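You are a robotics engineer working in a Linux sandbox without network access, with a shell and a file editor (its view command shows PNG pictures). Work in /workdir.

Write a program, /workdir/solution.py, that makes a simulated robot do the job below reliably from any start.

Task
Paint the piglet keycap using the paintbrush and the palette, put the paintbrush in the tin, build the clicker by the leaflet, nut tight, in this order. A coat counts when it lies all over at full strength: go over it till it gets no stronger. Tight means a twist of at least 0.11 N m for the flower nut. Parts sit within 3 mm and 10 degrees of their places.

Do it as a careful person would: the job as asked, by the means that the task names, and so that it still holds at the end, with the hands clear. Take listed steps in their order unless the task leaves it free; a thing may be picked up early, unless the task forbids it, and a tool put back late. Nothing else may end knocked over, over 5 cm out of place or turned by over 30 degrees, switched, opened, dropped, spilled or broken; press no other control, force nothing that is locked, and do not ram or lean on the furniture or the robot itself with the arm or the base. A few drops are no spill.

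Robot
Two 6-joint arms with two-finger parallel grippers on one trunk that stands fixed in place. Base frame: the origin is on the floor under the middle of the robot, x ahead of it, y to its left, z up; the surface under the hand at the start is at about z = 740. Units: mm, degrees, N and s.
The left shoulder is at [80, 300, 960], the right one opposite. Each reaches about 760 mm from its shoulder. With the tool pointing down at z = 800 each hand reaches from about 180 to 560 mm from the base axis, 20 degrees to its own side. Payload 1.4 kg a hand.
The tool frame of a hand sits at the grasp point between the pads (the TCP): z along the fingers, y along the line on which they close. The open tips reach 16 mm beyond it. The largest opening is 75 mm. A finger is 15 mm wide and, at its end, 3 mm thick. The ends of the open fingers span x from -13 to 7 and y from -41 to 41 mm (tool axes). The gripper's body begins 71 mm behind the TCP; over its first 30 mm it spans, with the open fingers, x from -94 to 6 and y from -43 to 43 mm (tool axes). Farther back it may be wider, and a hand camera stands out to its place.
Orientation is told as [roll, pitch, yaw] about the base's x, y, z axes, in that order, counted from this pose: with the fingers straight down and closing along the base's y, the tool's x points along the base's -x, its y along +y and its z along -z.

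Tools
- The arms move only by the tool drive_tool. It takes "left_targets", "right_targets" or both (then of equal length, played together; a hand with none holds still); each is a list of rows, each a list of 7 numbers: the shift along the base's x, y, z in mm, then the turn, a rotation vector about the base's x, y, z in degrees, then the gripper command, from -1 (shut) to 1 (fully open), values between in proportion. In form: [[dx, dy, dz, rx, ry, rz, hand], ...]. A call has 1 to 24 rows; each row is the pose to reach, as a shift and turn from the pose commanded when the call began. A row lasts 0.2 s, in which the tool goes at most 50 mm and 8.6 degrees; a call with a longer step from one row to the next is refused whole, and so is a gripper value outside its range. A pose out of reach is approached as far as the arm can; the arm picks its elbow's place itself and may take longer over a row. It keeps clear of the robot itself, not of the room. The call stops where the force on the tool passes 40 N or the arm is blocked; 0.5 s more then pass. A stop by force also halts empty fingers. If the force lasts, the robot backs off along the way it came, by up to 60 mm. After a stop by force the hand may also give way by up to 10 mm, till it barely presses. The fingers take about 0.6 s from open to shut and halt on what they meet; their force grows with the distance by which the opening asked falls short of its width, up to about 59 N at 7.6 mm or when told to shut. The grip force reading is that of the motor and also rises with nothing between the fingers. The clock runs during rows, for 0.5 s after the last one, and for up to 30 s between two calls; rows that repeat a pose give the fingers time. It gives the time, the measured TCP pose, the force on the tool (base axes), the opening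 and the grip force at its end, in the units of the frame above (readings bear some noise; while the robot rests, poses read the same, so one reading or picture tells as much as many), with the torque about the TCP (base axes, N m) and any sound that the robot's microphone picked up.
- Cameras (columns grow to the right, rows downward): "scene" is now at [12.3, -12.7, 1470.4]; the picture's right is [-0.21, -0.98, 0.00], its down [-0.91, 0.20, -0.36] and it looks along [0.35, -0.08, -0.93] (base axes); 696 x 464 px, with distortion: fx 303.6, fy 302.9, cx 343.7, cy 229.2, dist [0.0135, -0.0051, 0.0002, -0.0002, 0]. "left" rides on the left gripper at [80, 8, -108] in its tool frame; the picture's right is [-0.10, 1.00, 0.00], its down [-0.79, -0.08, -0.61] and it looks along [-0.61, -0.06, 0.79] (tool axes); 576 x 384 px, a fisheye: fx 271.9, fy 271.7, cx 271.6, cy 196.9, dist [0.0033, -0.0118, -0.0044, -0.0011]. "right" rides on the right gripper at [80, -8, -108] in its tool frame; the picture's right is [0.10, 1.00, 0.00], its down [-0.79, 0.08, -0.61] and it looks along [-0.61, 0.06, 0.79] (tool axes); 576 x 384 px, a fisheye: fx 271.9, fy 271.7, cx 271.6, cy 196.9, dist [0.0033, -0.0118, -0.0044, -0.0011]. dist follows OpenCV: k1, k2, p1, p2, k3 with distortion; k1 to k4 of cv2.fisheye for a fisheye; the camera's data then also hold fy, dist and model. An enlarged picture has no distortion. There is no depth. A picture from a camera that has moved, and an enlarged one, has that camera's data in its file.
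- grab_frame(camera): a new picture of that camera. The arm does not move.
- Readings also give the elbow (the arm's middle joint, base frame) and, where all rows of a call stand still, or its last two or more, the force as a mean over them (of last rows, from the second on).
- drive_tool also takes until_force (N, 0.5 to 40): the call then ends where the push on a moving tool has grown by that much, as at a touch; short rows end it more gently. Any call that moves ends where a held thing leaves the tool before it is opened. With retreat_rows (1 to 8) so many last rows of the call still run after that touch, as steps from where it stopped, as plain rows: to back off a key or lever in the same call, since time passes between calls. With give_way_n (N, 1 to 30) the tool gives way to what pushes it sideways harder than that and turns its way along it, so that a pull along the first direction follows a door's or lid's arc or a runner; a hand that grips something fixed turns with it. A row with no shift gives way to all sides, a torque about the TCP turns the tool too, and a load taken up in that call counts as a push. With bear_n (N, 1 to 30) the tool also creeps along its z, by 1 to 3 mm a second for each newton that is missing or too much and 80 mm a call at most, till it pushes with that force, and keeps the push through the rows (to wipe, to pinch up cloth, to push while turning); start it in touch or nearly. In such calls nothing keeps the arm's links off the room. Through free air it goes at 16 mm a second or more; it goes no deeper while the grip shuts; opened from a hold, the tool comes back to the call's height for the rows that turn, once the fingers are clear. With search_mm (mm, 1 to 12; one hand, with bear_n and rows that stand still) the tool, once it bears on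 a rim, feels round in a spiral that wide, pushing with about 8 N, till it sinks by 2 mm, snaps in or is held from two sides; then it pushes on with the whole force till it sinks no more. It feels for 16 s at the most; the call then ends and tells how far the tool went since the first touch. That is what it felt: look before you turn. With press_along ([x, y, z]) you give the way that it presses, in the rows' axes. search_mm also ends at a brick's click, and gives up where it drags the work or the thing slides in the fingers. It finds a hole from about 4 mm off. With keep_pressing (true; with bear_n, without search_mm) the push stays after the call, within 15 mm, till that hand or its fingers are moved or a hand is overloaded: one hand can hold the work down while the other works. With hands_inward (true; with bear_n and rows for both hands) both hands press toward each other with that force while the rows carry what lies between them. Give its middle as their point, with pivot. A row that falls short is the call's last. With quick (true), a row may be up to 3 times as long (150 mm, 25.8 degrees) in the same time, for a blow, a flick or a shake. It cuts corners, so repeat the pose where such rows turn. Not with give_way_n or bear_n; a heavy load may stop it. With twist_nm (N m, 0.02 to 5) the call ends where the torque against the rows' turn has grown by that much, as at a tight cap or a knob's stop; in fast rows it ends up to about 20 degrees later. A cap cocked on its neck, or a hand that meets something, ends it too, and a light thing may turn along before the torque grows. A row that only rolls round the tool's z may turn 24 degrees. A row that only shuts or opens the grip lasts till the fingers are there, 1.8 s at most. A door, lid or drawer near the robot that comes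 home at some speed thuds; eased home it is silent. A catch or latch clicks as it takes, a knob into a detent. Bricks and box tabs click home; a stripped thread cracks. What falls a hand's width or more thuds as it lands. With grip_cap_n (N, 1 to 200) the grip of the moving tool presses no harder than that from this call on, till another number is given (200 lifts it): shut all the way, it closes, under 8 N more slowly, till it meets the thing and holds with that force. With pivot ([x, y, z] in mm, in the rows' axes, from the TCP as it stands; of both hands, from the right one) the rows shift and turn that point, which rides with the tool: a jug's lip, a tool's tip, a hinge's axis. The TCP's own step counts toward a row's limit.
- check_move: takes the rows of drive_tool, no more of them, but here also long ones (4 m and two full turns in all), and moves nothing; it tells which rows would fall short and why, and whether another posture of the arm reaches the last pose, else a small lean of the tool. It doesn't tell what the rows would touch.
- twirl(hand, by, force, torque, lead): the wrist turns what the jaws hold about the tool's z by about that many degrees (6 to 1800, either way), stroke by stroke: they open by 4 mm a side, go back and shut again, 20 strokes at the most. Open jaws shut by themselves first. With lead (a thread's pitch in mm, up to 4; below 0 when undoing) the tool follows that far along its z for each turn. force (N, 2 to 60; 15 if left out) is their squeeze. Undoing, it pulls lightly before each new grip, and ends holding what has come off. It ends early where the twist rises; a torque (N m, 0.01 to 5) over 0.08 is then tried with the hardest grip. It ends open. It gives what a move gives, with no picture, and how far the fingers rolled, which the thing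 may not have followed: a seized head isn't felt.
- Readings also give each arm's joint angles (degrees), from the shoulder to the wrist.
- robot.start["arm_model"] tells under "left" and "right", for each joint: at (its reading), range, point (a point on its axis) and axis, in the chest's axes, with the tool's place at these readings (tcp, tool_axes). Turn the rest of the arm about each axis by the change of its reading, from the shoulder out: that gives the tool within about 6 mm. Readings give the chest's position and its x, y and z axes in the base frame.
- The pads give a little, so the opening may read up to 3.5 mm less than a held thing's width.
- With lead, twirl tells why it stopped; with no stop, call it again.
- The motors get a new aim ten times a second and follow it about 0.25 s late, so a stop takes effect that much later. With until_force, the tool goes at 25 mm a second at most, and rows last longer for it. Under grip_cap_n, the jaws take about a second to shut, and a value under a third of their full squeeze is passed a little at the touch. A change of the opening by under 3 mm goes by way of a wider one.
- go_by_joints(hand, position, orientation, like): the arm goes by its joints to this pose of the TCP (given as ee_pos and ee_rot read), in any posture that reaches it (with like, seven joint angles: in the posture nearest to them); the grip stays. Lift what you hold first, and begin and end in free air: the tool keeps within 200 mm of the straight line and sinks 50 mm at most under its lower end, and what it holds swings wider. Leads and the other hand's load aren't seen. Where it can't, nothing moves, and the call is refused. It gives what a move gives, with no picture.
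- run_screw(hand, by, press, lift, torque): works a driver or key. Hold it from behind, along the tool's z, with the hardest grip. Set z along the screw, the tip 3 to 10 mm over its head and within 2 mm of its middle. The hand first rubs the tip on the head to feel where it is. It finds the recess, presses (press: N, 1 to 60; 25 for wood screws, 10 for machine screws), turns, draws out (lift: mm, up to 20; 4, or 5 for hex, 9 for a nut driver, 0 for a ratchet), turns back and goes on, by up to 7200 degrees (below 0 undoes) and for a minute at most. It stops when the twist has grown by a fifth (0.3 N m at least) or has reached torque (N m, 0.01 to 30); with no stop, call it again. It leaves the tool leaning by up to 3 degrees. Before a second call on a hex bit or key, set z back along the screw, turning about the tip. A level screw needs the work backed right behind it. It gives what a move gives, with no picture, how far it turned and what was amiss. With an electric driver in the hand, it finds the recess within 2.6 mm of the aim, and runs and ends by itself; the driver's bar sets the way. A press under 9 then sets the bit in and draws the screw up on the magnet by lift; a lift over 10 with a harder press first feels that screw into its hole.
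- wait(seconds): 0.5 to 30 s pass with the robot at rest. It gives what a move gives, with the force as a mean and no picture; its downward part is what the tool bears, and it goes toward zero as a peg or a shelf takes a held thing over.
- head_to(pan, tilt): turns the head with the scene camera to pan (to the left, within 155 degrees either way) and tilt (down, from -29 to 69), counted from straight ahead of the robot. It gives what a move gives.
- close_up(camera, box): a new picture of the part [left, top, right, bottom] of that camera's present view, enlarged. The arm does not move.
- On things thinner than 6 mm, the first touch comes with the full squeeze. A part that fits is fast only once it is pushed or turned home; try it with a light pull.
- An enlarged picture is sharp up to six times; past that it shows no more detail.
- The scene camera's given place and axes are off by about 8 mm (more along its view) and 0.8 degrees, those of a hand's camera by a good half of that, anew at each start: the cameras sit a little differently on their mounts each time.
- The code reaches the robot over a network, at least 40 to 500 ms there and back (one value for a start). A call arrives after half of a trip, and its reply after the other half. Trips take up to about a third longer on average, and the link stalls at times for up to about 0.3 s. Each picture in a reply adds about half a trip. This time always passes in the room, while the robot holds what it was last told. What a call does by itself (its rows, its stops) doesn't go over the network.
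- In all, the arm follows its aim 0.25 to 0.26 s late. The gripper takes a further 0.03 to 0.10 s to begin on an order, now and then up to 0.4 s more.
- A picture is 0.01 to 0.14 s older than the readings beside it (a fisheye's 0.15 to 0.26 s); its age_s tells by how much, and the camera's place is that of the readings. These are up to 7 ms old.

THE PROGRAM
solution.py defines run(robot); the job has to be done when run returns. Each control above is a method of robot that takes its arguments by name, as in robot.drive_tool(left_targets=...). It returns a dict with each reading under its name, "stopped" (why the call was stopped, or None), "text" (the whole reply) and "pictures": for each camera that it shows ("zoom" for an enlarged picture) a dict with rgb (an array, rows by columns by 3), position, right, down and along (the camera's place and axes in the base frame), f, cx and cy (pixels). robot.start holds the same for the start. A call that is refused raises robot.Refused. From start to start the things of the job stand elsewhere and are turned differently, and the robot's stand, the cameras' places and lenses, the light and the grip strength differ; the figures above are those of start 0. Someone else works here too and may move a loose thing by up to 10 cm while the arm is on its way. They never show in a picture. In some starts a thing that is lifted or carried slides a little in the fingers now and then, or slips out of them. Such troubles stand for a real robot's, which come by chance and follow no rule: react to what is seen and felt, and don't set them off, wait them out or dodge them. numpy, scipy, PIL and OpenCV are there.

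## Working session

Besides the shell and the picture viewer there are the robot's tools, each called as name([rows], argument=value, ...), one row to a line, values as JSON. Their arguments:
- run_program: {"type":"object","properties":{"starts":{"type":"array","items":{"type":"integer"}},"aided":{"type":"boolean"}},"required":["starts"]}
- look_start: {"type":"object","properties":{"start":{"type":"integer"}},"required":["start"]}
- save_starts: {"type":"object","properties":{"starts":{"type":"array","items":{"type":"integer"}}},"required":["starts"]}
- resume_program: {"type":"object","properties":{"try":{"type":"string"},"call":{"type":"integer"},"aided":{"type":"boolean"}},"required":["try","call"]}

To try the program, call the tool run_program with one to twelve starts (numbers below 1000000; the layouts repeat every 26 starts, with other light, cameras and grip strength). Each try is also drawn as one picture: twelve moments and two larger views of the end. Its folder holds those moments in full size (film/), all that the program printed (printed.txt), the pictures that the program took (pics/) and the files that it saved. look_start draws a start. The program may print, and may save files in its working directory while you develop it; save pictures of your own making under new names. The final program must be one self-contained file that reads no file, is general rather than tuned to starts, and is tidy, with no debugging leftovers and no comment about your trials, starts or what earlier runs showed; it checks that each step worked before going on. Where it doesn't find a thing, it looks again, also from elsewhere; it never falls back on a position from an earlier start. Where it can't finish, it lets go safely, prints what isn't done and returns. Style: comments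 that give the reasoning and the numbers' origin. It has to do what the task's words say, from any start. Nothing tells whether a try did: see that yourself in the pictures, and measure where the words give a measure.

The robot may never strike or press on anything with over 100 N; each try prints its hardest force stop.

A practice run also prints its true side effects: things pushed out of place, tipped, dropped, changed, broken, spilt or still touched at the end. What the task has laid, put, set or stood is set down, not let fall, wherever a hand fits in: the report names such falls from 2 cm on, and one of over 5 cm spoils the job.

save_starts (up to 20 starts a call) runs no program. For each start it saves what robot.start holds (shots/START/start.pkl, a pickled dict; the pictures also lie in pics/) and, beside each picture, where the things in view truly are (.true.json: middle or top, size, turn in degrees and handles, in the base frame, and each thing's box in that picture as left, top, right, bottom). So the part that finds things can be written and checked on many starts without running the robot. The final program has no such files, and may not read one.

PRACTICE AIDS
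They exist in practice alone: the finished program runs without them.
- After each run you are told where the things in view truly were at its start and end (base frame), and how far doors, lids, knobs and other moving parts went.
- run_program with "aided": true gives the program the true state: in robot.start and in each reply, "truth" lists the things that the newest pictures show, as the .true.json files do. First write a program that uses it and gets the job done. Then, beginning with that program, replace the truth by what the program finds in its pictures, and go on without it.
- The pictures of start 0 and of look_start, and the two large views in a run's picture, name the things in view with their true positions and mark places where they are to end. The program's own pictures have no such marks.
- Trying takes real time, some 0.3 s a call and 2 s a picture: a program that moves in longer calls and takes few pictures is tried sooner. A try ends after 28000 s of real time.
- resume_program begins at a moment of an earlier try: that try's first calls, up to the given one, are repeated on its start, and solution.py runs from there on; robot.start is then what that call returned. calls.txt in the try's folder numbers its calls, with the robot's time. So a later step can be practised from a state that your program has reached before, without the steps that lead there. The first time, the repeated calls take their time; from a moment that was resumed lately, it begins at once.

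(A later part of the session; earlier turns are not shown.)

```bash
cd /workdir && cat src/p3*.py
```

```text
# ---------------------------------------------------------------------------------------------
# Pictures: search by colour, then fit the outline to a fraction of a pixel
# ---------------------------------------------------------------------------------------------

TABLE_RGB = np.array([85.0, 122.0, 160.0], np.float32)

# Hues as (ln red/green, ln blue/green), counted from the table's, in the scene camera. The hand
# cameras show all hues a third stronger.
HUES = {"table": (0, 0), "white": (0.21, -0.17), "pink": (0.55, -0.03), "rose": (0.9, -0.01),
        "red": (1.4, -0.08), "green": (-0.07, -0.27), "yellow": (0.4, -1.0), "wood": (0.5, -0.52)}
HAND_SATURATION = 1.33


class View:
    """One picture, balanced so that the table has the same colour in every light.

    `usual` is the table's colour in that camera's first picture, for pictures without table.
    """

    def __init__(self, data, saturation=1.0, usual=None):
        self.f, self.fy = data["f"], data.get("fy", data["f"])
        self.middle = np.array([data["cx"], data["cy"]]) - 0.5      # pixel centres are at .5
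        self.model, self.dist = data.get("model"), data.get("dist")
        left, _, right = np.linalg.svd(np.array([data["right"], data["down"], data["along"]]).T)
        self.given = at(*data["position"])
        self.given[:3, :3] = left @ right
        rgb = np.asarray(data["rgb"], np.float32)
        few = rgb[::4, ::4].reshape(-1, 3)
        # The table is the bluest large area in any picture of the work.
        blueness = np.log((few[:, 2] + 15) / (few[:, 0] + 15)) - (few[:, 1] > 1.05 * few[:, 2])
        table = few[np.abs(blueness - np.percentile(blueness, 95, method="nearest")) < 0.08]
        self.table = np.maximum(np.median(table, axis=0), 20)
        if usual is not None:
            change = np.log(self.table / usual)
            if np.ptp(change) > 0.2 or abs(change.mean()) > 0.45:
                self.table = usual
        self.rgb = rgb * (TABLE_RGB / self.table)
        self.saturation = saturation
        self.size = np.array(rgb.shape[1::-1])

    def project(self, points):
        """Pixels of points given in the camera's frame."""
        flat, k = points[..., :2], self.dist
        if self.model == "fisheye":
            off = norm(flat) + 1e-9
            angle = np.arctan2(off, points[..., 2])
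            held = np.minimum(angle, 1.5) ** 2
            flat = flat * (angle * np.polyval([*k[::-1], 1], held) / off)[..., None]
        else:
            flat = flat / np.maximum(points[..., 2:], 1.0)
            if self.model:
                held = np.minimum(norm(flat) ** 2, 2.5)[..., None]
                flat = flat * (1 + held * (k[0] + held * k[1]))
        return flat * (self.f, self.fy) + self.middle

    def shows(self, pixels, margin=3):
        return ((pixels > margin) & (pixels < self.size - 1 - margin)).all(-1)

    def sample(self, pixels):
        return cv2.remap(self.rgb, pixels.astype(np.float32), None, cv2.INTER_LINEAR)

    def plan(self, pose, half, step):
        """The xy plane of `pose` (camera's frame) seen square on: rows along x, columns y."""
        x, y = np.meshgrid(*(np.arange(-h, h + 1e-6, step) for h in half), indexing="ij")
        points = np.stack([x, y, 0 * x], -1)
        return self.sample(self.project(apply(pose, points))), points

    def colours(self, rgb):
        """Each pixel's nearest hue; what is too dark to tell (the robot, holes) has no name."""
        log = (np.log(rgb + 4) - np.log(TABLE_RGB + 4)) / self.saturation
        red, blue = log[..., 0] - log[..., 1], log[..., 2] - log[..., 1]
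        nearest = np.argmin([np.hypot(red - r, blue - b) for r, b in HUES.values()], 0)
        names = np.array(list(HUES))[nearest]
        return np.where(rgb.max(-1) < np.where(names == "white", 75, 45), "", names)


def search(view, camera, kind, middle, half, count, lift=0.0):
    """Places on the table, best first, that have the thing's colours with table all round.

    The table round it tells a thing from its drawing on the leaflet. Hidden pixels count
    neither way.
    """
    step, band = (3.0, 15.0) if kind.size[0] * kind.size[1] > 9000 else (2.0, 10.0)
    height = lift + min(0.7 * kind.size[2], 16)
    rgb, points = view.plan(inv(camera) @ at(*middle, TABLE_Z + height), half, step)
    names = view.colours(rgb)
    table = (names == "table").astype(np.float32)
    maps = [np.isin(names, colours) - table for *_, colours in kind.patches]
    reach = int((norm(kind.size[:2]) / 2 + band) / step) + 1
    grid = np.stack(np.meshgrid(*[np.arange(-reach, reach + 1) * step] * 2, indexing="ij"), -1)
    best, best_yaw = np.full(names.shape, -1.0), np.zeros(names.shape)
    for yaw in kind.yaws:
        local, score = grid @ rz(yaw)[:2, :2], 0
        for (length, width, x, _), colour_map in zip(kind.patches, maps):
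            outside = (np.abs(local - (x, 0)) - (length / 2, width / 2)).max(-1)
            inner, outer = outside < 0, (outside > step) & (outside < band + step)
            if not kind.size[2]:
                outer &= local[..., 0] < x + length / 2     # the leaflet goes on behind its foot
            weights = (0.6 * inner / inner.sum() - 0.4 * outer / outer.sum()) / len(maps)
            score += cv2.filter2D(colour_map, -1, weights.astype(np.float32),
                                  borderType=cv2.BORDER_CONSTANT)
        best_yaw[score > best] = yaw
        best = np.maximum(best, score)
    for _ in range(count):
        peak = np.unravel_index(best.argmax(), best.shape)
        if best[peak] < 0.35:
            return
        yield up(lift) @ on_table(*(middle + points[peak][:2]), best_yaw[peak])
        best[norm(points - points[peak]) < max(25, 0.4 * kind.size.max())] = -1


class Fit:
    """A thing's pose in the camera's frame, found by laying its outline on the picture's edges.

    `spread` is how far the true pose may lie from the guess (six numbers, the thing's axes).
    `screens` are convex solids in the camera's frame that may hide a part of the thing.
    `share` is the part of the visible outline that was found, `seen` the part that is visible.
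    """

    def __init__(self, view, shape, guess, spread, reach=4.0, screens=()):
        self.view, self.shape, self.pose = view, shape, guess
        self.share, self.seen, self.count = 0.0, 0.0, 0
        self.covariance = np.diag(np.square(spread))
        scale = view.f / norm(apply(guess, shape.sections[:, 0])).min()         # pixels a mm
        last = max(2.5, 0.6 * scale)
        reaches = [max(last, reach * scale)]
        while reaches[-1] > last:
            reaches.append(max(last, 0.62 * reaches[-1]))
        prior = np.diag(1 / np.square(spread))
        for round_, pixels in enumerate(reaches + [last]):
            if round_ % 3 == 0 or round_ == len(reaches):
                hidden = self.hidden_layers(screens, scale)
            points, normals, edges, visible = self.find_edges(pixels, hidden)
            if len(points) < 8:
                return
            for _ in range(3):
                miss, slope = self.misses(points, normals, edges)
                typical = max(0.4, 1.5 * np.median(np.abs(miss)), (pixels - last) / 4)
                # Neighbouring pieces err alike, so all of them count as some 30 measurements.
                weight = min(1, 30 / len(points)) / (typical ** 2 + miss ** 2)
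                information = slope.T @ (slope * weight[:, None]) + prior
                pull = slope.T @ (weight * miss) + prior @ gap(guess, self.pose)
                self.pose = self.pose @ to_pose(-np.linalg.solve(information, pull))
        self.count = int((np.abs(miss) < 0.35 * last).sum())
        self.share, self.seen = self.count / visible, visible / len(shape.layers)
        self.covariance = np.linalg.inv(information)
        self.debug = points, edges, miss  #D

    def hidden_layers(self, screens, scale):
        """For each pixel, the highest layer that covers it."""
        layers = np.zeros(self.view.size[::-1], np.uint8)
        solids = [(apply(self.pose, points), layer) for points, layer in self.shape.solids if layer]
        solids += [(points, 99) for points in screens]
        for points, layer in sorted(solids, key=lambda solid: solid[1]):
            hull = cv2.convexHull(np.clip(self.view.project(points), -9000, 9000).astype(np.int32))
            cv2.fillConvexPoly(layers, hull, layer)
            cv2.polylines(layers, [hull], True, layer, int(4 + scale * (3 if layer == 99 else 1)))
        return layers

    def find_edges(self, reach, hidden):
        """For each visible piece, the strongest step of its contrast across the outline."""
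        view, shape = self.view, self.shape
        sight = shape.sections.mean(1) - inv(self.pose)[:3, 3]
        outward = np.cross(sight, shape.directions)
        outermost = np.einsum("nkc,nc->nk", shape.sections, outward).argmax(1)
        points = shape.sections[np.arange(len(sight)), outermost]
        pixels = view.project(apply(self.pose, points))
        along = unit(view.project(apply(self.pose, points + 0.05 * shape.directions)) - pixels)
        column, row = np.clip(pixels, 0, view.size - 1).astype(int).T
        visible = view.shows(pixels) & (hidden[row, column] <= shape.layers)
        if visible.sum() < 8:
            return (), (), (), 0
        points, pixels, along = points[visible], pixels[visible], along[visible]
        normals = np.c_[-along[:, 1], along[:, 0]]
        step = max(0.5, reach / 24)
        offsets = np.arange(-int(reach / step) - 6, int(reach / step) + 7) * step
        across = pixels[:, None] + offsets[:, None] * normals[:, None]
        rgb = sum(view.sample(across + k * 2 * step * along[:, None]) for k in (-1, 0, 1)) / 3
        profile = np.einsum("nkc,nc->nk", rgb, shape.contrasts[visible])
        drop = -gaussian_filter1d(profile, 2.0, axis=1, order=1, mode="nearest")
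        drop[~view.shows(across, 2)] = 0
        peak = (drop * np.exp(-0.5 * (offsets / reach) ** 2))[:, 6:-6].argmax(1) + 6
        before, top, after = (drop[np.arange(len(peak)), peak + k] for k in (-1, 0, 1))
        found = (top > 1.0) & (top >= before) & (top >= after)
        offset = offsets[peak] + step * (before - after) / np.minimum(
            2 * (before - 2 * top + after), -1e-6)
        edges = pixels + offset[:, None] * normals
        return points[found], normals[found], edges[found], visible.sum()

    def misses(self, points, normals, edges):
        """Pixels by which each piece misses its edge, and how that changes with the pose."""
        def miss_of(moved):
            return ((self.view.project(apply(self.pose, moved)) - edges) * normals).sum(1)

        miss = miss_of(points)
        slope = np.stack([miss_of(points + 0.01 * axis) - miss for axis in np.eye(3)], 1) / 0.01
        return miss, np.c_[slope, np.radians(np.cross(points, slope))]


def read_face(view, pose):
    """The animal on the cap at `pose` (camera's frame), the face's turn and how well it matches."""
    rgb, points = view.plan(pose @ up(CAP_HEIGHT + 0.6), (12, 12), 0.25)
    ink = cv2.GaussianBlur(np.maximum(1 - rgb[..., 1] / (np.median(rgb[..., 1]) + 1), 0), (0, 0), 3)
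    matches = []
    for animal, angle in itertools.product(CAPS, (0, 90, 180, 270)):
        drawing = np.zeros(ink.shape, np.float32)
        for x, y, a, b, slant, _, strength in face_marks(animal):
            local = apply(inv(rz(angle) @ at(x, y, 0) @ rz(slant)), points)
            drawing[norm(local[..., :2] / (a, b)) < 1] = strength
        match = np.corrcoef(ink.ravel(), cv2.GaussianBlur(drawing, (0, 0), 3).ravel())[0, 1]
        matches.append((np.nan_to_num(match), animal, angle))
    match, animal, angle = max(matches)
    return animal, angle, match


def identify(view, name, kind, guess, spread, reach, screens):
    """Fit a place that `search` found in each way that the thing may lie; the name and best fit.

    Caps are told apart by their faces, so the name may be that of another cap.
    """
    if name in CAPS:
        body = max((Fit(view, BLANK_CAP, guess @ rz(angle), spread, reach, screens)
                    for angle in (0, -20, 20)), key=lambda fit: fit.share)
        animal, angle, match = read_face(view, body.pose)
        fit = Fit(view, KINDS[animal].shape, body.pose @ rz(angle), spread, 1.0, screens)
        fit.match = match  #D
        if match < 0.6:
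            fit.share = 0.0
        return animal, fit
    fits = [Fit(view, kind.shape, guess @ other, spread, reach, screens) for other in kind.others]
    return name, max(fits, key=lambda fit: fit.share)
```

```bash
cd /workdir && cat src/p4*.py src/p5*.py
```

```text
# ---------------------------------------------------------------------------------------------
# Where everything is. The motors' readings and the cameras' mounts are off by some degrees and
# millimetres, so these errors are estimated together with the things' places from every look.
# ---------------------------------------------------------------------------------------------

class Estimate:
    """An iterated Kalman filter over named groups of numbers."""

    def __init__(self):
        self.slots, self.mean, self.covariance = {}, np.zeros(0), np.zeros((0, 0))

    def __getitem__(self, key):
        return self.mean[self.slots[key]]

    def start(self, key, value, spread):
        if key not in self.slots:
            self.slots[key] = len(self.mean) + np.arange(len(spread))
            self.mean = np.pad(self.mean, (0, len(spread)))
            self.covariance = np.pad(self.covariance, (0, len(spread)))
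        self.loosen(key, spread, keep=0.0)
        self.mean[self.slots[key]] = value

    def loosen(self, key, spread, keep=1.0):
        slots = self.slots[key]
        self.mean[slots] *= keep
        self.covariance[slots] *= keep
        self.covariance[:, slots] *= keep
        self.covariance[slots, slots] += np.square(spread)

    def slope(self, function, keys):
        value = function()
        slope = np.zeros((len(value), len(self.mean)))
        for slot in np.concatenate([self.slots[key] for key in keys]):
            self.mean[slot] += 0.01
            slope[:, slot] = (function() - value) / 0.01
            self.mean[slot] -= 0.01
        return value, slope

    def doubt(self, function, keys):
        """The function's value and its covariance."""
        value, slope = self.slope(function, keys)
        return value, slope @ self.covariance @ slope.T

    def update(self, miss, keys, noise):
        """Take in a measurement; miss() tells by how much the estimate disagrees with it."""
        before = self.mean.copy()
        for _ in range(3):
            value, slope = self.slope(miss, keys)
            spread = slope @ self.covariance
            gain = np.linalg.solve(spread @ slope.T + noise, spread).T
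            self.mean = before - gain @ (value + slope @ (before - self.mean))
        self.covariance = self.covariance - gain @ spread
        self.covariance = (self.covariance + self.covariance.T) / 2


SAG = np.array([0.12, 0.2, 0.2, 0.25, 0.2, 0.25])   # the joints' error that changes with posture
SAG_RANGE = 35.0                                    # degrees of travel over which it does so
TABLE_MIDDLE, TABLE_HALF = np.array([450.0, 0.0]), (340, 620)       # all that the arms can reach


class Senses:
    """The robot's readings and pictures, and what follows from them."""

    def __init__(self, robot):
        self.robot, self.reading = robot, robot.start
        self.kinds = dict(KINDS)
        self.lifts = {}         # the things that lie about, with their height over the table
        self.loads = {}         # hand: the thing in it and its pose in that hand's camera
        self.lenses = {eye: View(picture) for eye, picture in robot.start["pictures"].items()}
        self.mounts = {side: inv(self.read(side)) @ self.lenses[side].given for side in SIDE}
        self.scene_given = self.lenses["scene"].given
        self.last_posture = {}
        self.state = Estimate()
        self.state.start("scene", 0, (8, 8, 18, 0.8, 0.8, 0.8))
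        for side in SIDE:
            self.state.start((side, "offsets"), 0, np.full(6, 2.0))
            self.state.start((side, "sag"), 0, SAG)
            self.state.start((side, "mount"), 0, (3, 3, 8, 0.4, 0.4, 0.4))
            self.last_posture[side] = inverse(side, self.read(side))

    def call(self, control, **arguments):
        self.reading = getattr(self.robot, control)(**arguments)
        return self.reading

    def read(self, side):
        """The tool's pose by the motors."""
        roll, pitch, yaw = self.reading[side + "_ee_rot"]
        return at(*self.reading[side + "_ee_pos"]) @ rz(yaw) @ ry(pitch) @ rx(roll) @ DOWN

    def width(self, side):
        return self.reading[side + "_grip_width"]

    def joint_error(self, side):
        return self.state[side, "offsets"] + self.state[side, "sag"]

    def joints(self, side, read=None):
        return inverse(side, self.read(side) if read is None else read) + self.joint_error(side)

    def tool(self, side, read=None):
        """The tool's true pose."""
        return forward(side, self.joints(side, read))

    def mount(self, side):
        return self.mounts[side] @ to_pose(self.state[side, "mount"])

    def camera(self, eye, view=None):
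        """The camera's true pose, now or when it took `view`."""
        if eye == "scene":
            return self.scene_given @ to_pose(self.state["scene"])
        read = None if view is None else view.given @ inv(self.mounts[eye])
        return self.tool(eye, read) @ self.mount(eye)

    def errors(self, eye):
        return ["scene"] if eye == "scene" else [(eye, "offsets"), (eye, "sag"), (eye, "mount")]

    def place(self, name):
        return up(self.lifts[name]) @ on_table(*self.state[name])

    def note_place(self, name, pose, lift=0.0, spread=(40, 40, 20)):
        """Start a thing's estimate anew, as a rule so loosely that the next look decides."""
        self.lifts[name] = lift
        self.state.start(name, (pose[0, 3], pose[1, 3], yaw_of(pose)), spread)

    def hold(self, side):
        """The held thing's pose in the tool's frame."""
        return self.mount(side) @ self.loads[side][1]

    def picture(self, eye, points=None, margin=8.0):
        """A picture enlarged on points in the camera's frame, or a whole one."""
        lens, saturation = self.lenses[eye], 1.0 if eye == "scene" else HAND_SATURATION
        if points is not None:
            pixels = lens.project(points)
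            low, high = pixels.min(0), pixels.max(0)
            aspect = np.array([1.5 if eye == "scene" else 1.0, 1.0])
            side = ((high - low + 2 * margin * lens.f / norm(points).min()) / aspect).max()
            size = aspect * max(side, lens.size[0] / 6 / aspect[0])     # sharp up to six times
            if size[1] < 0.7 * lens.size[1]:
                low = np.clip((low + high - size) / 2, 0, lens.size - size)
                reply = self.robot.close_up(camera=eye, box=[*map(float, np.r_[low, low + size])])
                return View(reply["pictures"]["zoom"], saturation, lens.table)
        return View(self.robot.grab_frame(camera=eye)["pictures"][eye], saturation, lens.table)

    def screens(self, eye, with_load=True):
        """The fingers and their load, which hide things from the hand's camera."""
        if eye == "scene":
            return []
        screens = [apply(inv(self.mount(eye)), solid) for solid in finger_solids(self.width(eye))]
        if with_load and eye in self.loads:
            name, pose = self.loads[eye]
            screens.append(apply(pose, self.kinds[name].shape.points()))
        return screens

    def find_fingers(self, side):
        """Fix the hand's camera to its open fingers."""
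        shape, tips = fingers_shape(self.width(side)), (FINGER_FRONT, 0, FINGER[0][0])
        guess = inv(self.mount(side))
        view = self.picture(side, apply(guess, shape.points()), 10)
        fit = max((Fit(view, shape, guess @ at(x, y, 0), (8, 8, 8, 0.3, 0.3, 0.3), 5)
                   for x in (-6, 0, 6) for y in (-5, 0, 5)), key=lambda fit: fit.share)
        self.log("fingers", side, fit.share, gap(inv(guess), inv(fit.pose)), fit=fit)  #D
        if fit.share < 0.55:
            return False
        self.state.update(lambda: apply(inv(self.mount(side)), tips) - apply(fit.pose, tips),
                          [(side, "mount")], np.diag([0.15, 0.3, 0.5]) ** 2)
        return True

    def allow_for_travel(self, eye):
        """What earlier looks told of the joints' sag fades as the arm moves away."""
        if eye != "scene":
            posture = inverse(eye, self.read(eye))
            keep = 0.98 * np.exp(-0.5 * (norm(posture - self.last_posture[eye]) / SAG_RANGE) ** 2)
            self.state.loosen((eye, "sag"), SAG * np.sqrt(1 - keep ** 2), keep)
            self.last_posture[eye] = posture

    def expect(self, eye, name):
        """A thing's pose in the camera's frame, and how far off that may be."""
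        guess = inv(self.camera(eye)) @ self.place(name)
        _, covariance = self.state.doubt(lambda: gap(self.camera(eye) @ guess, self.place(name)),
                                         self.errors(eye) + [name])
        return guess, np.sqrt(np.diag(covariance))

    def take_in(self, eye, name, fit):
        """Add a sighting to the estimate, unless the thing does not lie flat on the table."""
        keys, period = self.errors(eye) + [name], self.kinds[name].period
        seen = self.camera(eye, fit.view) @ fit.pose
        spin = (self.state[name][2] - yaw_of(seen)) / period
        pose = fit.pose @ rz(period * round(spin))
        noise = fit.covariance + np.diag([0.1, 0.1, 0.25, 0.15, 0.15, 0.1]) ** 2
        if name == "brush":
            noise[3, 3] += 100          # a round rod does not show its roll

        def miss():
            return gap(self.camera(eye, fit.view) @ pose, self.place(name))

        def surprise():
            value, covariance = self.state.doubt(miss, keys)
            return value @ np.linalg.solve(covariance + noise, value)

        self.log("see", eye, name, f"share {fit.share:.2f} seen {fit.seen:.2f} chi {surprise():.0f}", miss(), np.sqrt(np.diag(noise)), fit=fit, sight=(eye, name, pose, noise))  #D
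        if surprise() > 25:         # beyond chance for six numbers: the thing has been moved
            self.note_place(name, self.camera(eye, fit.view) @ pose, self.lifts[name])
            if surprise() > 60:
                return False
        self.state.update(miss, keys, noise)
        return True

    def look_at(self, eye, name):
        """Look at a thing where it is thought to be; whether it is there."""
        kind = self.kinds[name]
        self.allow_for_travel(eye)
        self.state.loosen(name, (0.4, 0.4, 0.3))
        guess, spread = self.expect(eye, name)
        reach = np.clip(2.5 * spread[:3].max(), 3, 6)
        view = self.picture(eye, apply(guess, kind.corners()), 6 + 2 * min(spread[:3].max(), 12))
        guess = inv(self.camera(eye, view)) @ self.place(name)
        fit = Fit(view, kind.shape, guess, 3 * spread + (2, 2, 1, 0.5, 0.5, 3), reach,
                  self.screens(eye))
        if fit.share >= 0.6 and fit.count >= 30:
            if name not in CAPS or read_face(view, fit.pose)[:2] == (name, 0):
                return self.take_in(eye, name, fit)
        self.log("not there", eye, name, fit.share, fit.count, spread, fit=fit)  #D
        return False

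    def look_for(self, eye, names, middle=TABLE_MIDDLE, half=TABLE_HALF, wide=None):
        """Search a part of the table for a thing, or for several caps; those not found."""
        missing, kind = list(names), self.kinds[names[0]]
        wide = wide or self.picture(eye)
        self.allow_for_travel(eye)
        for lift in kind.lifts:
            for place in search(wide, self.camera(eye, wide), kind, middle, half,
                                4 + 3 * len(names), lift):
                if any(self.covers(other, place) for other in self.lifts if other not in missing
                       and self.kinds[other].size.max() > 100 and missing != ["brush"]):
                    continue
                guess = inv(self.camera(eye)) @ place
                _, covariance = self.state.doubt(lambda: gap(self.camera(eye) @ guess, place),
                                                 self.errors(eye))
                spread = 2 * np.sqrt(np.diag(covariance)) + (15, 15, 2, 0.5, 0.5, 15)
                view = self.picture(eye, apply(guess, kind.corners()), 25)
                name, fit = identify(view, names[0], kind, guess, spread,
                                     8 if kind.size.max() > 100 else 5, self.screens(eye))
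                self.log("candidate", eye, names[0], name, place[:2, 3], f"{fit.share:.2f} {fit.count}", fit=fit)  #D
                if name in missing and fit.share >= 0.5 and fit.count >= 30:
                    if self.lifts.get(name) != lift:
                        self.note_place(name, self.camera(eye, view) @ fit.pose, lift)
                    if self.take_in(eye, name, fit):
                        missing.remove(name)
                if not missing:
                    return []
        return missing

    def covers(self, name, pose):
        """Whether a place lies within a thing's footprint, or behind the leaflet's foot."""
        x, y, _ = apply(inv(self.place(name)), pose[:3, 3])
        if name == "leaflet":
            return x > 0 and abs(y) < 230
        length, width, _ = self.kinds[name].size
        return abs(x) < length / 2 and abs(y) < width / 2


# ---------------------------------------------------------------------------------------------
# Moving the arms clear of things
# ---------------------------------------------------------------------------------------------

# The hand as balls (x, y, z, radius in the tool's frame): the gripper's round body, its motor and
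# the wrist about the roll axis, then the camera and its stalk.
HAND_BALLS = np.array(
    [(-44 + 34 * np.cos(a), 34 * np.sin(a), -78, 18) for a in np.radians(range(0, 360, 45))]
    + [(-44, 0, -118, 36), (-44, 0, -170, 42), (80, 0, -108, 24), (35, 0, -112, 14)])
# The plate that carries the shoulders (middle, half size), as the scene camera shows its edge.
PLATE = (at(0, 0, 860), np.array([155.0, 450.0, 45.0]))
OPEN, SHUT = 75.0, 0.0


def finger_balls(width):
    balls = []
    for z in (15.6, 9, 2, -6, -16, -28, -40, -53, -66):
        rear, thick = (np.interp(-z, [-row[0] for row in FINGER], [row[k] for row in FINGER])
                       for k in (1, 2))
        balls += [(x, way * (width + thick) / 2, z - min(thick / 2, 1.5), thick / 2)
                  for x in np.linspace(rear, FINGER_FRONT, 3) for way in (1, -1)]
    return np.array(balls)


def box_distances(box, balls):
    """How far each ball is from a box; below nil inside it."""
    pose, half = box
    beyond = np.abs((balls[:, :3] - pose[:3, 3]) @ pose[:3, :3]) - half
    return norm(np.maximum(beyond, 0)) + np.minimum(beyond.max(1), 0) - balls[:, 3]


def arm_balls(side, q, hand):
    """The forearm, the wrist and the balls `hand`, in the base frame."""
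    elbow, wrist, tool = arm_frames(side, q)
    links = np.vstack([np.linspace(elbow[:3, 3], wrist[:3, 3], 5), apply(wrist, (50, 0, -74))])
    return np.vstack([np.c_[links, np.full(6, 45)], np.c_[apply(tool, hand[:, :3]), hand[:, 3]]])


def whole_arm(side, q, width):
    return arm_balls(side, q, np.vstack([HAND_BALLS, finger_balls(width)[::5]]))


class Room:
    """What an arm must keep clear of, with a given opening and load."""

    def __init__(self, side, width, boxes, other_arm, load=None):
        self.side, self.boxes, self.other_arm = side, boxes, other_arm
        self.hand = np.vstack([HAND_BALLS, finger_balls(width)])
        if load is not None:
            self.hand = np.vstack([self.hand, np.c_[load, np.zeros(len(load))]])

    def clearance(self, q):
        balls = arm_balls(self.side, q, self.hand)
        least = min(box_distances(box, balls).min() for box in self.boxes)
        if self.other_arm is not None:
            apart = norm(balls[:, None, :3] - self.other_arm[:, :3])
            least = min(least, (apart - balls[:, 3:] - self.other_arm[:, 3]).min() - 15)
        return least

    def ease(self, *tools):
        """How well the arm can take up all these poses, in mm or degrees to spare."""
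        postures = [inverse(self.side, tool) for tool in tools]
        least = min(joint_room(q) for q in postures) - 3        # the readings are off by this
        return least if least <= 0 else min(least, *(self.clearance(q) for q in postures))


class Arms(Senses):
    """Moves by the true poses that Senses gives."""

    def __init__(self, robot):
        super().__init__(robot)
        self.openings = {side: OPEN for side in SIDE}
        self.fixtures = {"plate": PLATE}
        self.grip_widths = {}       # hand: the opening when it took its load
        self.lost = set()           # things to be searched for before they are used

    def box(self, name, pose=None):
        pose = self.place(name) if pose is None else pose
        if name == "leaflet":       # with 12 mm to spare, since it is light and tips easily
            lean = np.degrees(np.arctan(LEAFLET_LEAN))
            return pose @ ry(lean) @ at(50, 0, 148), np.array([62.0, 222.0, 160.0])
        size = self.kinds[name].size
        return pose @ up(size[2] / 2), size / 2

    def load_points(self, name, hold):
        """Points on the edges of a held thing's box, in the tool's frame."""
        length, width, height = self.kinds[name].size
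        xs = np.linspace(-length / 2, length / 2, int(length / 20) + 2)
        return apply(hold, list(itertools.product(xs, (-width / 2, width / 2), (0, height))))

    def boxes(self, ignore=()):
        boxes = {**self.fixtures, **{name: self.box(name) for name in self.lifts}}
        return [box for name, box in boxes.items() if name not in ignore]

    def room(self, side, width=None, ignore=(), load=None, alone=False, table=False):
        """load: a thing and its pose in the tool's frame. alone: the other arm will make way."""
        boxes = self.boxes(ignore)
        if table:
            boxes.append((up(TABLE_Z - 500), np.array([2000.0, 2000.0, 500.0])))
        other = other_side(side)
        other_arm = None if alone else whole_arm(other, self.joints(other), self.width(other))
        return Room(side, self.width(side) if width is None else width, boxes, other_arm,
                    None if load is None else self.load_points(*load))

    def drive(self, side, shifts, **options):
        """Play rows; a stop that was not asked for is trouble."""
        grip = 2 * self.openings[side] / OPEN - 1
        rows = [[*map(float, shift), float(grip)] for shift in shifts]
        stopped = self.call("drive_tool", **{side + "_targets": rows}, **options)["stopped"]
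        if side in self.loads and self.width(side) < self.grip_widths[side] - 4:
            self.lose(side)
        if stopped and not options:
            raise Trouble(f"the {side} arm was stopped: {stopped}")
        return stopped

    def lose(self, side):
        name, _ = self.loads[side]
        self.note_place(name, self.camera(side) @ self.loads.pop(side)[1])
        self.lost.add(name)
        raise Trouble(f"the {name} slipped out of the {side} hand")

    def open_to(self, side, width):
        if width != self.openings[side]:
            self.openings[side] = min(width, OPEN)
            self.drive(side, np.zeros((2, 6)))

    def aim(self, side, tool):
        """What the motors read when the tool truly has this pose."""
        return forward(side, inverse(side, tool) - self.joint_error(side))

    def shift_to(self, side, tool):
        return shift_between(self.read(side), self.aim(side, tool))

    def trace(self, side, tools, **options):
        """Go through poses, a row each, from the first one, which is where the tool was sent."""
        start, *aims = (self.aim(side, tool) for tool in tools)
        return self.drive(side, [shift_between(start, aim) for aim in aims], **options)

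    def rise(self, side, height, step=12.0):
        self.shift(side, np.r_[0, 0, height, 0, 0, 0], step)

    def shift(self, side, shift, step=20.0, rest=2, **options):
        """Go in a straight line, `step` mm a row, and rest for the arm to catch up."""
        count = int(np.clip(max(norm(shift[:3]) / step, norm(shift[3:]) / 6) + 1, 1, 24 - rest))
        shares = np.minimum(np.arange(1, count + rest + 1) / count, 1)
        return self.drive(side, shares[:, None] * shift, **options)

    def move(self, side, tool, step=20.0, **options):
        return self.shift(side, self.shift_to(side, tool), step, **options)

    def settle(self, side, tool, within=1.0, tries=5):
        """Bring the tool to a pose within so many mm sideways and twice that in height.

        The joints stick and then jump by millimetres, but they lag alike each time they come
        down the same way. So each correction is made in a hop of 10 mm.
        """
        for attempt in range(tries):
            shift = self.shift_to(side, tool)
            miss = max(norm(shift[:2]), abs(shift[2]) / 2, 1.5 * norm(shift[3:]))
            if miss < within and attempt:
                return
            share = 1.0 if miss > 1.5 else 0.7
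            self.drive(side, [share * shift + (0, 0, hop, 0, 0, 0)
                              for hop in (10, 10, 7.5, 5, 2.5, 0, 0)])

    def route(self, side, goal, room):
        """Postures from here to the goal: as low as leaves 15 mm, drawn in if need be."""
        start, best = self.tool(side), None
        ends = [inverse(side, start), inverse(side, goal)]
        for inward, rise in itertools.product((0, 70, 150), (0, 15, 30, 50, 80, 130)):
            height = min(start[2, 3], goal[2, 3]) + rise
            corners = []
            for end, q in zip((start, goal), ends):
                back = apply(rz(q[0]), (-inward, 0, max(0, height - end[2, 3])))
                corners.append(inverse(side, at(*back) @ end))
            if min(map(joint_room, corners)) < min(0, *map(joint_room, ends)):
                continue
            legs = [self.leg(side, a, b) for a, b in
                    zip([ends[0], *corners], [*corners, ends[1]])]
            # The first and last legs need be no freer than their ends are.
            wanted = [min(15, room.clearance(ends[0]) - 1), 15, min(15, room.clearance(ends[1]) - 1)]
            spare = min(room.clearance(q) - need for leg, need in zip(legs, wanted)
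                        for q in np.linspace(leg[0], leg[-1], 2 * len(leg)))
            if best is None or spare > best[0]:
                best = spare, legs
            if spare >= 0:
                break
        self.log("route", side, inward, rise, best and best[0])  #D
        if best is None or best[0] < -9:
            raise Trouble(f"the {side} arm has no free way")
        # Each leg begins with its corner once more, so that the trailing arm does not cut it.
        return [q for leg in best[1] if np.abs(leg[0] - leg[-1]).max() > 0.01 for q in leg]

    @staticmethod
    def leg(side, start, end):
        """Even steps in the joints, within a row's 50 mm and 8.6 degrees."""
        tools = [forward(side, q) for q in np.linspace(start, end, 9)]
        steps = np.array([shift_between(a, b) for a, b in zip(tools, tools[1:])])
        count = int(8 * max(norm(steps[:, :3]).max() / 35, norm(steps[:, 3:]).max() / 7)) + 1
        return np.linspace(start, end, count + 1)

    def travel(self, side, goal, ignore=()):
        load = (self.loads[side][0], self.hold(side)) if side in self.loads else None
        postures = self.route(side, goal, self.room(side, None, ignore, load, table=True))
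        aims = [forward(side, q - self.joint_error(side)) for q in postures + postures[-1:]]
        start = self.read(side)
        for first in range(1, len(aims), 22):
            rows = aims[first:first + 22]
            self.drive(side, [shift_between(start, aim) for aim in rows])
            start = rows[-1]

    def park(self, side):
        if norm(self.shift_to(side, parked(side))[:3]) > 60:
            self.travel(side, parked(side))


def parked(side):
    """Swung out to its side, where the arm hides nothing and leaves the other one free."""
    return at(290, 530 * SIDE[side], 930) @ rz(45 * SIDE[side]) @ DOWN


def other_side(side):
    return "left" if side == "right" else "right"
```

```bash
cd /workdir && cat src/p6*.py src/p8*.py
```

```text
# ---------------------------------------------------------------------------------------------
# Finding, picking up and setting down
# ---------------------------------------------------------------------------------------------

def grasp_pose(x, height, yaw, lean, tip):
    """The tool in a thing's frame, its axis through (x, 0, height) and the lowest corner of its
    13 mm wide fingertips at the height `tip`."""
    slant = np.radians(lean)
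    beyond = (height - tip - 6.5 * abs(np.sin(slant))) / np.cos(slant)
    return at(x, 0, height) @ rz(yaw) @ ry(lean) @ DOWN @ at(-0.6, 0, beyond - FINGER[0][0])


def grasps(xs, height, yaws, tip):
    """Grasps with their drawbacks in mm of ease. Leaning the tool adds reach."""
    return {(x, height, yaw, lean, tip): abs(lean) / 5 + abs(x) / 20
            for x in xs for yaw in yaws for lean in (0, -15, 15, -30, 30)}


# The brush is held like a pen, with its tip in the hand's picture. On its rest the fingers
# can reach round it.
PEN_GRASPS = {(12, BRUSH_RADIUS, 180, 28, -6.5): 0, (12, BRUSH_RADIUS, 180, 28, 0.8): 4}

# For each thing: the opening on the way in, its width in the grip, and the ways to grasp it.
GRIPS = {
    "base": (68, 48, grasps((0, -25, 25), 12, (0, 180), 7.0)),
    "cover": (62, 44, grasps((17, -21, 55, -59), 4.5, (0, 180), 1.0)),
    # At these yaws one finger meets one lobe of the nut and the other finger two.
    "nut": (46, 25.5, grasps((0,), 9, range(0, 360, 36), 3.0)),
    "brush": (28, 8.5, {**grasps((0,), BRUSH_RADIUS, (0, 180), 0.8), **PEN_GRASPS}),
    **{animal: (47, 29, grasps((0,), 7, (0, 90, 180, 270), 2.0)) for animal in CAPS},
}
RELAY_COST = 12.0       # the ease that is worth laying a thing down and taking it anew


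def best_shared(first, second):
    """The highest sum of two scores for the same hand and grasp, and these."""
    return max(((first[key] + second[key], key) for key in first if key in second),
               default=(-np.inf, None))


class Hands(Arms):

    def survey(self):
        """Swing the arms out of the picture and find everything from the head."""
        rows = {side + "_targets": [[*map(float, share * self.shift_to(side, parked(side))), 0.85]
                                    for share in np.minimum(np.arange(1, 13) / 10, 1)]
                for side in SIDE}
        self.openings = {side: 1.85 * OPEN / 2 for side in SIDE}
        self.call("drive_tool", **rows)
        self.call("head_to", pan=0, tilt=62)
        wide = self.picture("scene")
        self.scene_given = wide.given
        for names in (["base"], ["cover"], ["leaflet"], ["tin"], ["palette"], ["brush"], ["nut"],
                      CAPS):
            self.lost.update(self.look_for("scene", names, wide=wide))
        if self.lifts.get("brush"):
            self.fixtures["rest"] = self.place("brush") @ at(-5, 0, -5), np.array([55, 20, 13.0])
        # Whatever lies between the things is table.
        self.table_top = np.vstack([apply(self.place(name), self.kinds[name].corners())[:, :2]
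                                    for name in self.lifts])

    def vantages(self, side, point, height=110.0):
        """Free poses, best first, from which the hand's camera sees a point past the fingers."""
        room, found = self.room(side, alone=True, table=True), []
        heading = inverse(side, at(*point) @ DOWN)[0]
        for yaw, lean in itertools.product((0, -35, 35, -70, 70), (0, -15, -30)):
            tool = at(*point) @ rz(heading + yaw) @ ry(lean) @ DOWN @ up(-height)
            ease = room.ease(tool)
            if ease > 5:
                found.append((min(ease, 30) + lean / 2 - abs(yaw) / 20, tool))
        return [tool for _, tool in sorted(found, key=lambda entry: -entry[0])]

    def calibrate(self, side):
        """Learn the arm's errors from the large things: they show the table's plane and link the
        hand's camera to the head's."""
        self.find_fingers(side)
        names = [name for name in ("base", "cover", "palette") if name in self.lifts]
        names.sort(key=lambda name: norm(self.state[name][:2] - arm_root(side)[:2, 3]))
        for name in names[:2]:
            poses = self.vantages(side, self.place(name)[:3, 3], 130)
            if poses:
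                other = max(poses, key=lambda tool: norm(gap(poses[0], tool)[3:]))
                for tool in (poses[0], other):
                    self.travel(side, tool)
                    if self.look_for(side, [name], self.state[name][:2], (170, 170)):
                        self.lost.add(name)
                    for near in names:
                        if near != name and self.in_view(side, near):
                            self.look_at(side, near)
        self.park(side)
        self.log("calibrated", side, self.state[side, "offsets"], self.state[side, "mount"], self.state["scene"])  #D

    def in_view(self, eye, name):
        corners = apply(inv(self.camera(eye)) @ self.place(name), self.kinds[name].corners())
        return self.lenses[eye].shows(self.lenses[eye].project(corners)).mean() > 0.7

    def locate(self, name):
        """If a thing is lost, search for it from the head, and then from either hand."""
        if name not in self.lost:
            return
        for side in SIDE:
            self.park(side)
        missing = self.look_for("scene", [name])
        for y, x in itertools.product((120, -120, 340, -340), (310, 480)):
            side = "left" if y > 0 else "right"
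            for tool in self.vantages(side, (x, y, TABLE_Z), 130)[:1] if missing else ():
                self.park(other_side(side))
                self.travel(side, tool)
                missing = self.look_for(side, [name], np.array([x, y]), (170, 170))
        if missing:
            raise Trouble(f"the {name} is nowhere to be seen")
        self.lost.remove(name)

    def confirm(self, side, name):
        """Look at a thing with a hand's camera before acting on its place."""
        before = self.place(name)
        if not self.look_at(side, name) and self.look_for(side, [name], before[:2, 3], (140, 140)):
            self.lost.add(name)
            raise Trouble(f"the {name} is not where it was")
        if norm(gap(before, self.place(name))) > 15:
            raise Trouble(f"the {name} has been moved")

    def pick(self, side, name, how):
        opening, width, _ = GRIPS[name]
        grasp = grasp_pose(*how)
        self.open_to(side, opening)
        self.approach(side, up(50) @ self.place(name) @ grasp)
        for height in (50, self.kinds[name].size[2] + 6):
            self.move(side, up(height) @ self.place(name) @ grasp, 10.0)
            self.confirm(side, name)
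        self.settle(side, up(height) @ self.place(name) @ grasp, 1.2)
        self.move(side, self.place(name) @ grasp, 4.0)
        self.log("at grasp", side, name, how, gap(self.place(name) @ grasp, self.tool(side)))  #D
        self.open_to(side, SHUT)
        if abs(self.width(side) - width + 0.7) > 3:
            self.open_to(side, opening)
            raise Trouble(f"the {side} hand did not get hold of the {name}")
        # The fingers have drawn the thing to their middle and turned it parallel to them.
        hold = inv(self.tool(side)) @ self.place(name)
        hold[1, 3], hold[:3, :3] = 0, inv(grasp)[:3, :3]
        self.loads[side] = name, inv(self.mount(side)) @ hold
        self.grip_widths[side] = self.width(side)
        del self.lifts[name]
        self.rise(side, 35, 8.0)
        self.look_in_hand(side)

    def approach(self, side, tool, ignore=()):
        """Travel, after sending the other arm away if it is near."""
        other = other_side(side)
        if norm(self.tool(other)[:2, 3] - tool[:2, 3]) < 350:
            self.park(other)
        self.travel(side, tool, ignore)

    def look_in_hand(self, side):
        """Measure how the load sits in the fingers, where it may have slid or turned."""
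        name, guess = self.loads[side]
        kind, screens = self.kinds[name], self.screens(side, False)
        view = self.picture(side, apply(guess, kind.corners()), 14)
        fit = Fit(view, kind.shape, guess, (2, 2, 2, 3, 3, 3), 3, screens)
        if fit.share < 0.6:
            turns = kind.others if name == "nut" else [ry(angle) for angle in (0, -12, 12)]
            fit = max([fit] + [Fit(view, kind.shape, guess @ at(x, 0, 0) @ turned,
                                   (6, 2, 6, 3, 10, 10), 5, screens)
                               for x in (0, -6, 6) for turned in turns], key=lambda fit: fit.share)
        self.log("in hand", side, name, f"{fit.share:.2f} {fit.count}", gap(guess, fit.pose), np.sqrt(np.diag(fit.covariance)), to_six(inv(DOWN) @ self.mount(side) @ fit.pose), fit=fit)  #D
        if fit.share >= 0.5:
            self.loads[side] = name, fit.pose
        return fit.share >= 0.5

    def holder(self, name):
        return next((side for side, load in self.loads.items() if load[0] == name), None)

    def carrying(self, side, pose):
        """The tool's pose that puts its load at `pose`."""
        return pose @ inv(self.hold(side))

    def load_pose(self, side):
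        return self.tool(side) @ self.hold(side)

    def carrying_ease(self, side, poses, ignore=()):
        room = self.room(side, GRIPS[self.loads[side][0]][0], ignore, alone=True)
        return room.ease(*(self.carrying(side, pose) for pose in poses))

    def put_down(self, side, pose, ignore=()):
        name, _ = self.loads[side]
        self.approach(side, self.carrying(side, up(15) @ pose), ignore)
        self.look_in_hand(side)
        self.settle(side, self.carrying(side, up(15) @ pose), 3)
        self.move(side, self.carrying(side, up(-1) @ pose), 4.0)
        self.note_place(name, self.load_pose(side), 0.0, (1.5, 1.5, 3))
        del self.loads[side]
        self.open_to(side, GRIPS[name][0])
        self.rise(side, 35)
        self.confirm(side, name)

    def put_aside(self, side):
        name, _ = self.loads[side]
        here = self.load_pose(side)
        for spot in self.free_spots(name, here[:2, 3], yaw_of(here) + np.r_[0, -45, 45], 25):
            if self.carrying_ease(side, (spot, up(45) @ spot)) > 3:
                return self.put_down(side, spot)
        raise Trouble(f"there is no room to lay the {name} down")

    def free_spots(self, name, near, yaws, margin):
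        """Places on the table, nearest to `near` first, with `margin` round the thing."""
        boxes, table = self.boxes((name,)), Delaunay(self.table_top)
        length, width, _ = self.kinds[name].size
        outline = np.vstack([rounded(length, width, 1, 15), (0, 0, 0)]) + (0, 0, 5)
        grid = np.mgrid[240:560:20, -360:460:20].reshape(2, -1).T
        for (x, y), yaw in itertools.product(grid[norm(grid - near).argsort()], yaws):
            points = apply(on_table(x, y, yaw), outline)
            balls = np.c_[points, np.full(len(points), margin)]
            if (all(box_distances(box, balls).min() > 0 for box in boxes)
                    and table.find_simplex(points[:, :2]).min() >= 0):
                yield on_table(x, y, yaw)

    def grasp_scores(self, name, pose, keys=None, ignore=()):
        """For each hand and grasp that can hold a thing at `pose`: how well."""
        opening, _, drawbacks = GRIPS[name]
        rooms = {side: self.room(side, opening, (name, *ignore), alone=True) for side in SIDE}
        scores = {}
        for side, how in itertools.product(SIDE, drawbacks) if keys is None else keys:
            tool = pose @ grasp_pose(*how)
            if pose[2, 3] + how[4] < TABLE_Z:
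                continue
            ease = rooms[side].ease(tool, up(45) @ tool)
            if ease > 0:
                # A stretched arm jumps farther when its joints come unstuck.
                stretch = max(0, 90 - inverse(side, tool)[2]) / 5
                scores[side, how] = min(ease, 15) - drawbacks.get(how, 0) - stretch
        return scores

    def relay_spot(self, name, here, wanted):
        """Where a thing is best laid so that it can be taken as wanted: score, spot and grasp."""
        keys = [key for scores in (here, wanted) for key in sorted(scores, key=scores.get)[-6:]]
        best = (-np.inf, None, None)
        spots = self.free_spots(name, self.state[name][:2], range(0, 360, 30), 25)
        for spot in itertools.islice(spots, 1500):
            there = {key: min(score - 5, 0)
                     for key, score in self.grasp_scores(name, spot, keys).items()}
            (first, key), (second, _) = best_shared(here, there), best_shared(there, wanted)
            if first + second > best[0]:
                best = first + second, spot, key
            if best[0] > max(here.values()) + max(wanted.values()) - 3:
                break
        return best

    def fetch(self, name, wanted):
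        """Take a thing by one of the hands and grasps that are scored in `wanted`; the hand.

        If none of them suits the way it lies, it is first laid elsewhere.
        """
        self.locate(name)
        here = self.grasp_scores(name, self.place(name))
        here.update(self.grasp_scores(name, self.place(name), wanted))
        here = {key: score for key, score in here.items() if key[0] not in self.loads}
        if not here or not wanted:
            raise Trouble(f"the {name} or its place is out of reach")
        score, key = best_shared(here, wanted)
        if score < max(here.values()) + max(wanted.values()) - RELAY_COST:
            other, spot, first = self.relay_spot(name, here, wanted)
            self.log("relay", name, score, other, None if spot is None else to_six(spot), first)  #D
            if other - RELAY_COST > score:
                self.pick(first[0], name, first[1])
                self.put_down(first[0], spot)
                _, key = best_shared(self.grasp_scores(name, self.place(name), wanted), wanted)
        if key is None:
            raise Trouble(f"no grasp takes the {name} to its place")
        self.pick(key[0], name, key[1])
        return key[0]


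# ---------------------------------------------------------------------------------------------
# Building the clicker. The left hand, on whose side the parts lie, does it.
# ---------------------------------------------------------------------------------------------

BUILDER, HELPER = "left", "right"
NUT_GRIP = (0, 9, 0, 0, 6.5)    # high on the nut, so that the fingertips never rub on the cover
NUT_OPENING = 42.0
# The other hand takes the base at its far end and leans away from the stud.
STEADYING = [(-85, 12, yaw, lean * way, 6.0) for yaw, way in ((0, -1), (180, 1))
             for lean in (0, 15, 30)]


def clicker_kind(parts):
    return Kind(base_shape(parts), (215, 48, 48), [(211, 44, 0, ["yellow", "wood", "green"])],
                range(0, 180, 4), EITHER_WAY)


class Builder(Hands):

    def __init__(self, robot):
        super().__init__(robot)
        self.parts = []         # what is on the base

    def add_part(self, name):
        self.parts.append(name)
        self.kinds["base"] = clicker_kind(self.parts)

    def seat_scores(self, name, base):
        """The grasps with which a part can be put on the base, fingers clear of its neighbours."""
        hows = [how for how in GRIPS[name][2] if how[2] % 180 == 0]
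        if name != "nut":
            return self.grasp_scores(name, base @ SEATS[name], [(BUILDER, how) for how in hows],
                                     ("base",))
        # The nut may go on turned any way.
        turned = self.grasp_scores(name, base @ SEATS[name], [(BUILDER, how) for how in
                                                              GRIPS[name][2]], ("base",))
        return {(BUILDER, (*how[:2], other[2], *how[3:])): score
                for (_, how), score in sorted(turned.items(), key=lambda item: item[1])
                for other in GRIPS[name][2]}

    def nut_plan(self, base):
        """How the nut is best turned: a score, the hand, the tool's yaws at the start and end of
        a stroke, and the grasp by which the other hand steadies the base."""
        stud, best = at(*apply(base, SEATS["nut"][:3, 3])), (-np.inf, None, 0, 0, None)
        holds = self.grasp_scores("base", base, itertools.product(SIDE, STEADYING))
        for (helper, how), score in sorted(holds.items(), key=lambda item: -item[1]):
            if score + 4 < best[0]:
                break
            side = other_side(helper)
            room = self.room(side, NUT_OPENING, ("base", "nut"), alone=True)
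            room.other_arm = whole_arm(helper, inverse(helper, base @ grasp_pose(*how)), 48)
            yaws = inverse(side, stud @ DOWN)[0] + np.arange(100, -101, -10)
            free = [room.ease(stud @ rz(yaw) @ grasp_pose(*NUT_GRIP)) > 6 for yaw in yaws]
            run = max(([yaw for yaw, _ in run] for is_free, run in itertools.groupby(
                zip(yaws, free), key=lambda pair: pair[1]) if is_free), key=len, default=[0])
            sweep = min(run[0] - run[-1], 160)      # as much as one call can turn
            middle = (run[0] + run[-1]) / 2
            plan = (min(score + 4, (sweep - 60) / 5), side, middle + sweep / 2, middle - sweep / 2,
                    how)
            best = max(best, plan, key=lambda plan: plan[0])
        return best

    def site_score(self, base, least=-np.inf):
        """How well the whole clicker can be built at `base`, if better than `least`."""
        score = np.inf
        for name in ("hen", "piglet", "cover", "nut"):
            if score > least:
                score = min(score, self.nut_plan(base)[0] if name == "nut" else
                            max(self.seat_scores(name, base).values(), default=-np.inf))
        return score

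    def site_base(self):
        """Move the base if the hand has too little room or reach to build on it where it is."""
        self.locate("base")
        best = (self.site_score(self.place("base")) + 4, None, None)
        here = self.grasp_scores("base", self.place("base"))
        spots = self.free_spots("base", (360, 90), range(0, 360, 15), 20)
        for spot in itertools.islice(spots, 600):
            if best[0] >= 11:
                break
            score = self.site_score(spot)
            if score > best[0]:
                _, key = best_shared(here, self.grasp_scores("base", spot, here))
                if key:
                    best = score, spot, key
        self.log("site", best[0], None if best[1] is None else to_six(best[1]), best[2])  #D
        if best[2]:
            _, spot, (side, how) = best
            self.pick(side, "base", how)
            self.put_down(side, spot)

    def seat(self, name, height):
        """A part's place on the base, raised to `height` above the base's underside."""
        return self.place("base") @ up(height - SEATS[name][2, 3]) @ SEATS[name]

    def hover(self, name, height, spin=0.0):
        """Hold a part over its seat, having looked past it at the base from either side."""
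        def tool(aside, rise):
            seat = self.seat(name, height + rise)
            return self.carrying(BUILDER, seat @ at(0, aside, 0) @ rz(spin))

        room = self.room(BUILDER, None, ("base",), alone=True)
        for aside in (45, -45) if name == "cover" else (0,):
            if room.ease(tool(aside, 14)) > 0:
                self.approach(BUILDER, tool(aside, 14), ("base",) if self.tool(BUILDER)[2, 3] > 9999 else ())
                self.confirm(BUILDER, "base")
        self.move(BUILDER, tool(0, 7))
        self.look_in_hand(BUILDER)
        if name != "cover":
            self.confirm(BUILDER, "base")
        self.settle(BUILDER, tool(0, 0), 0.6)
        return tool
```

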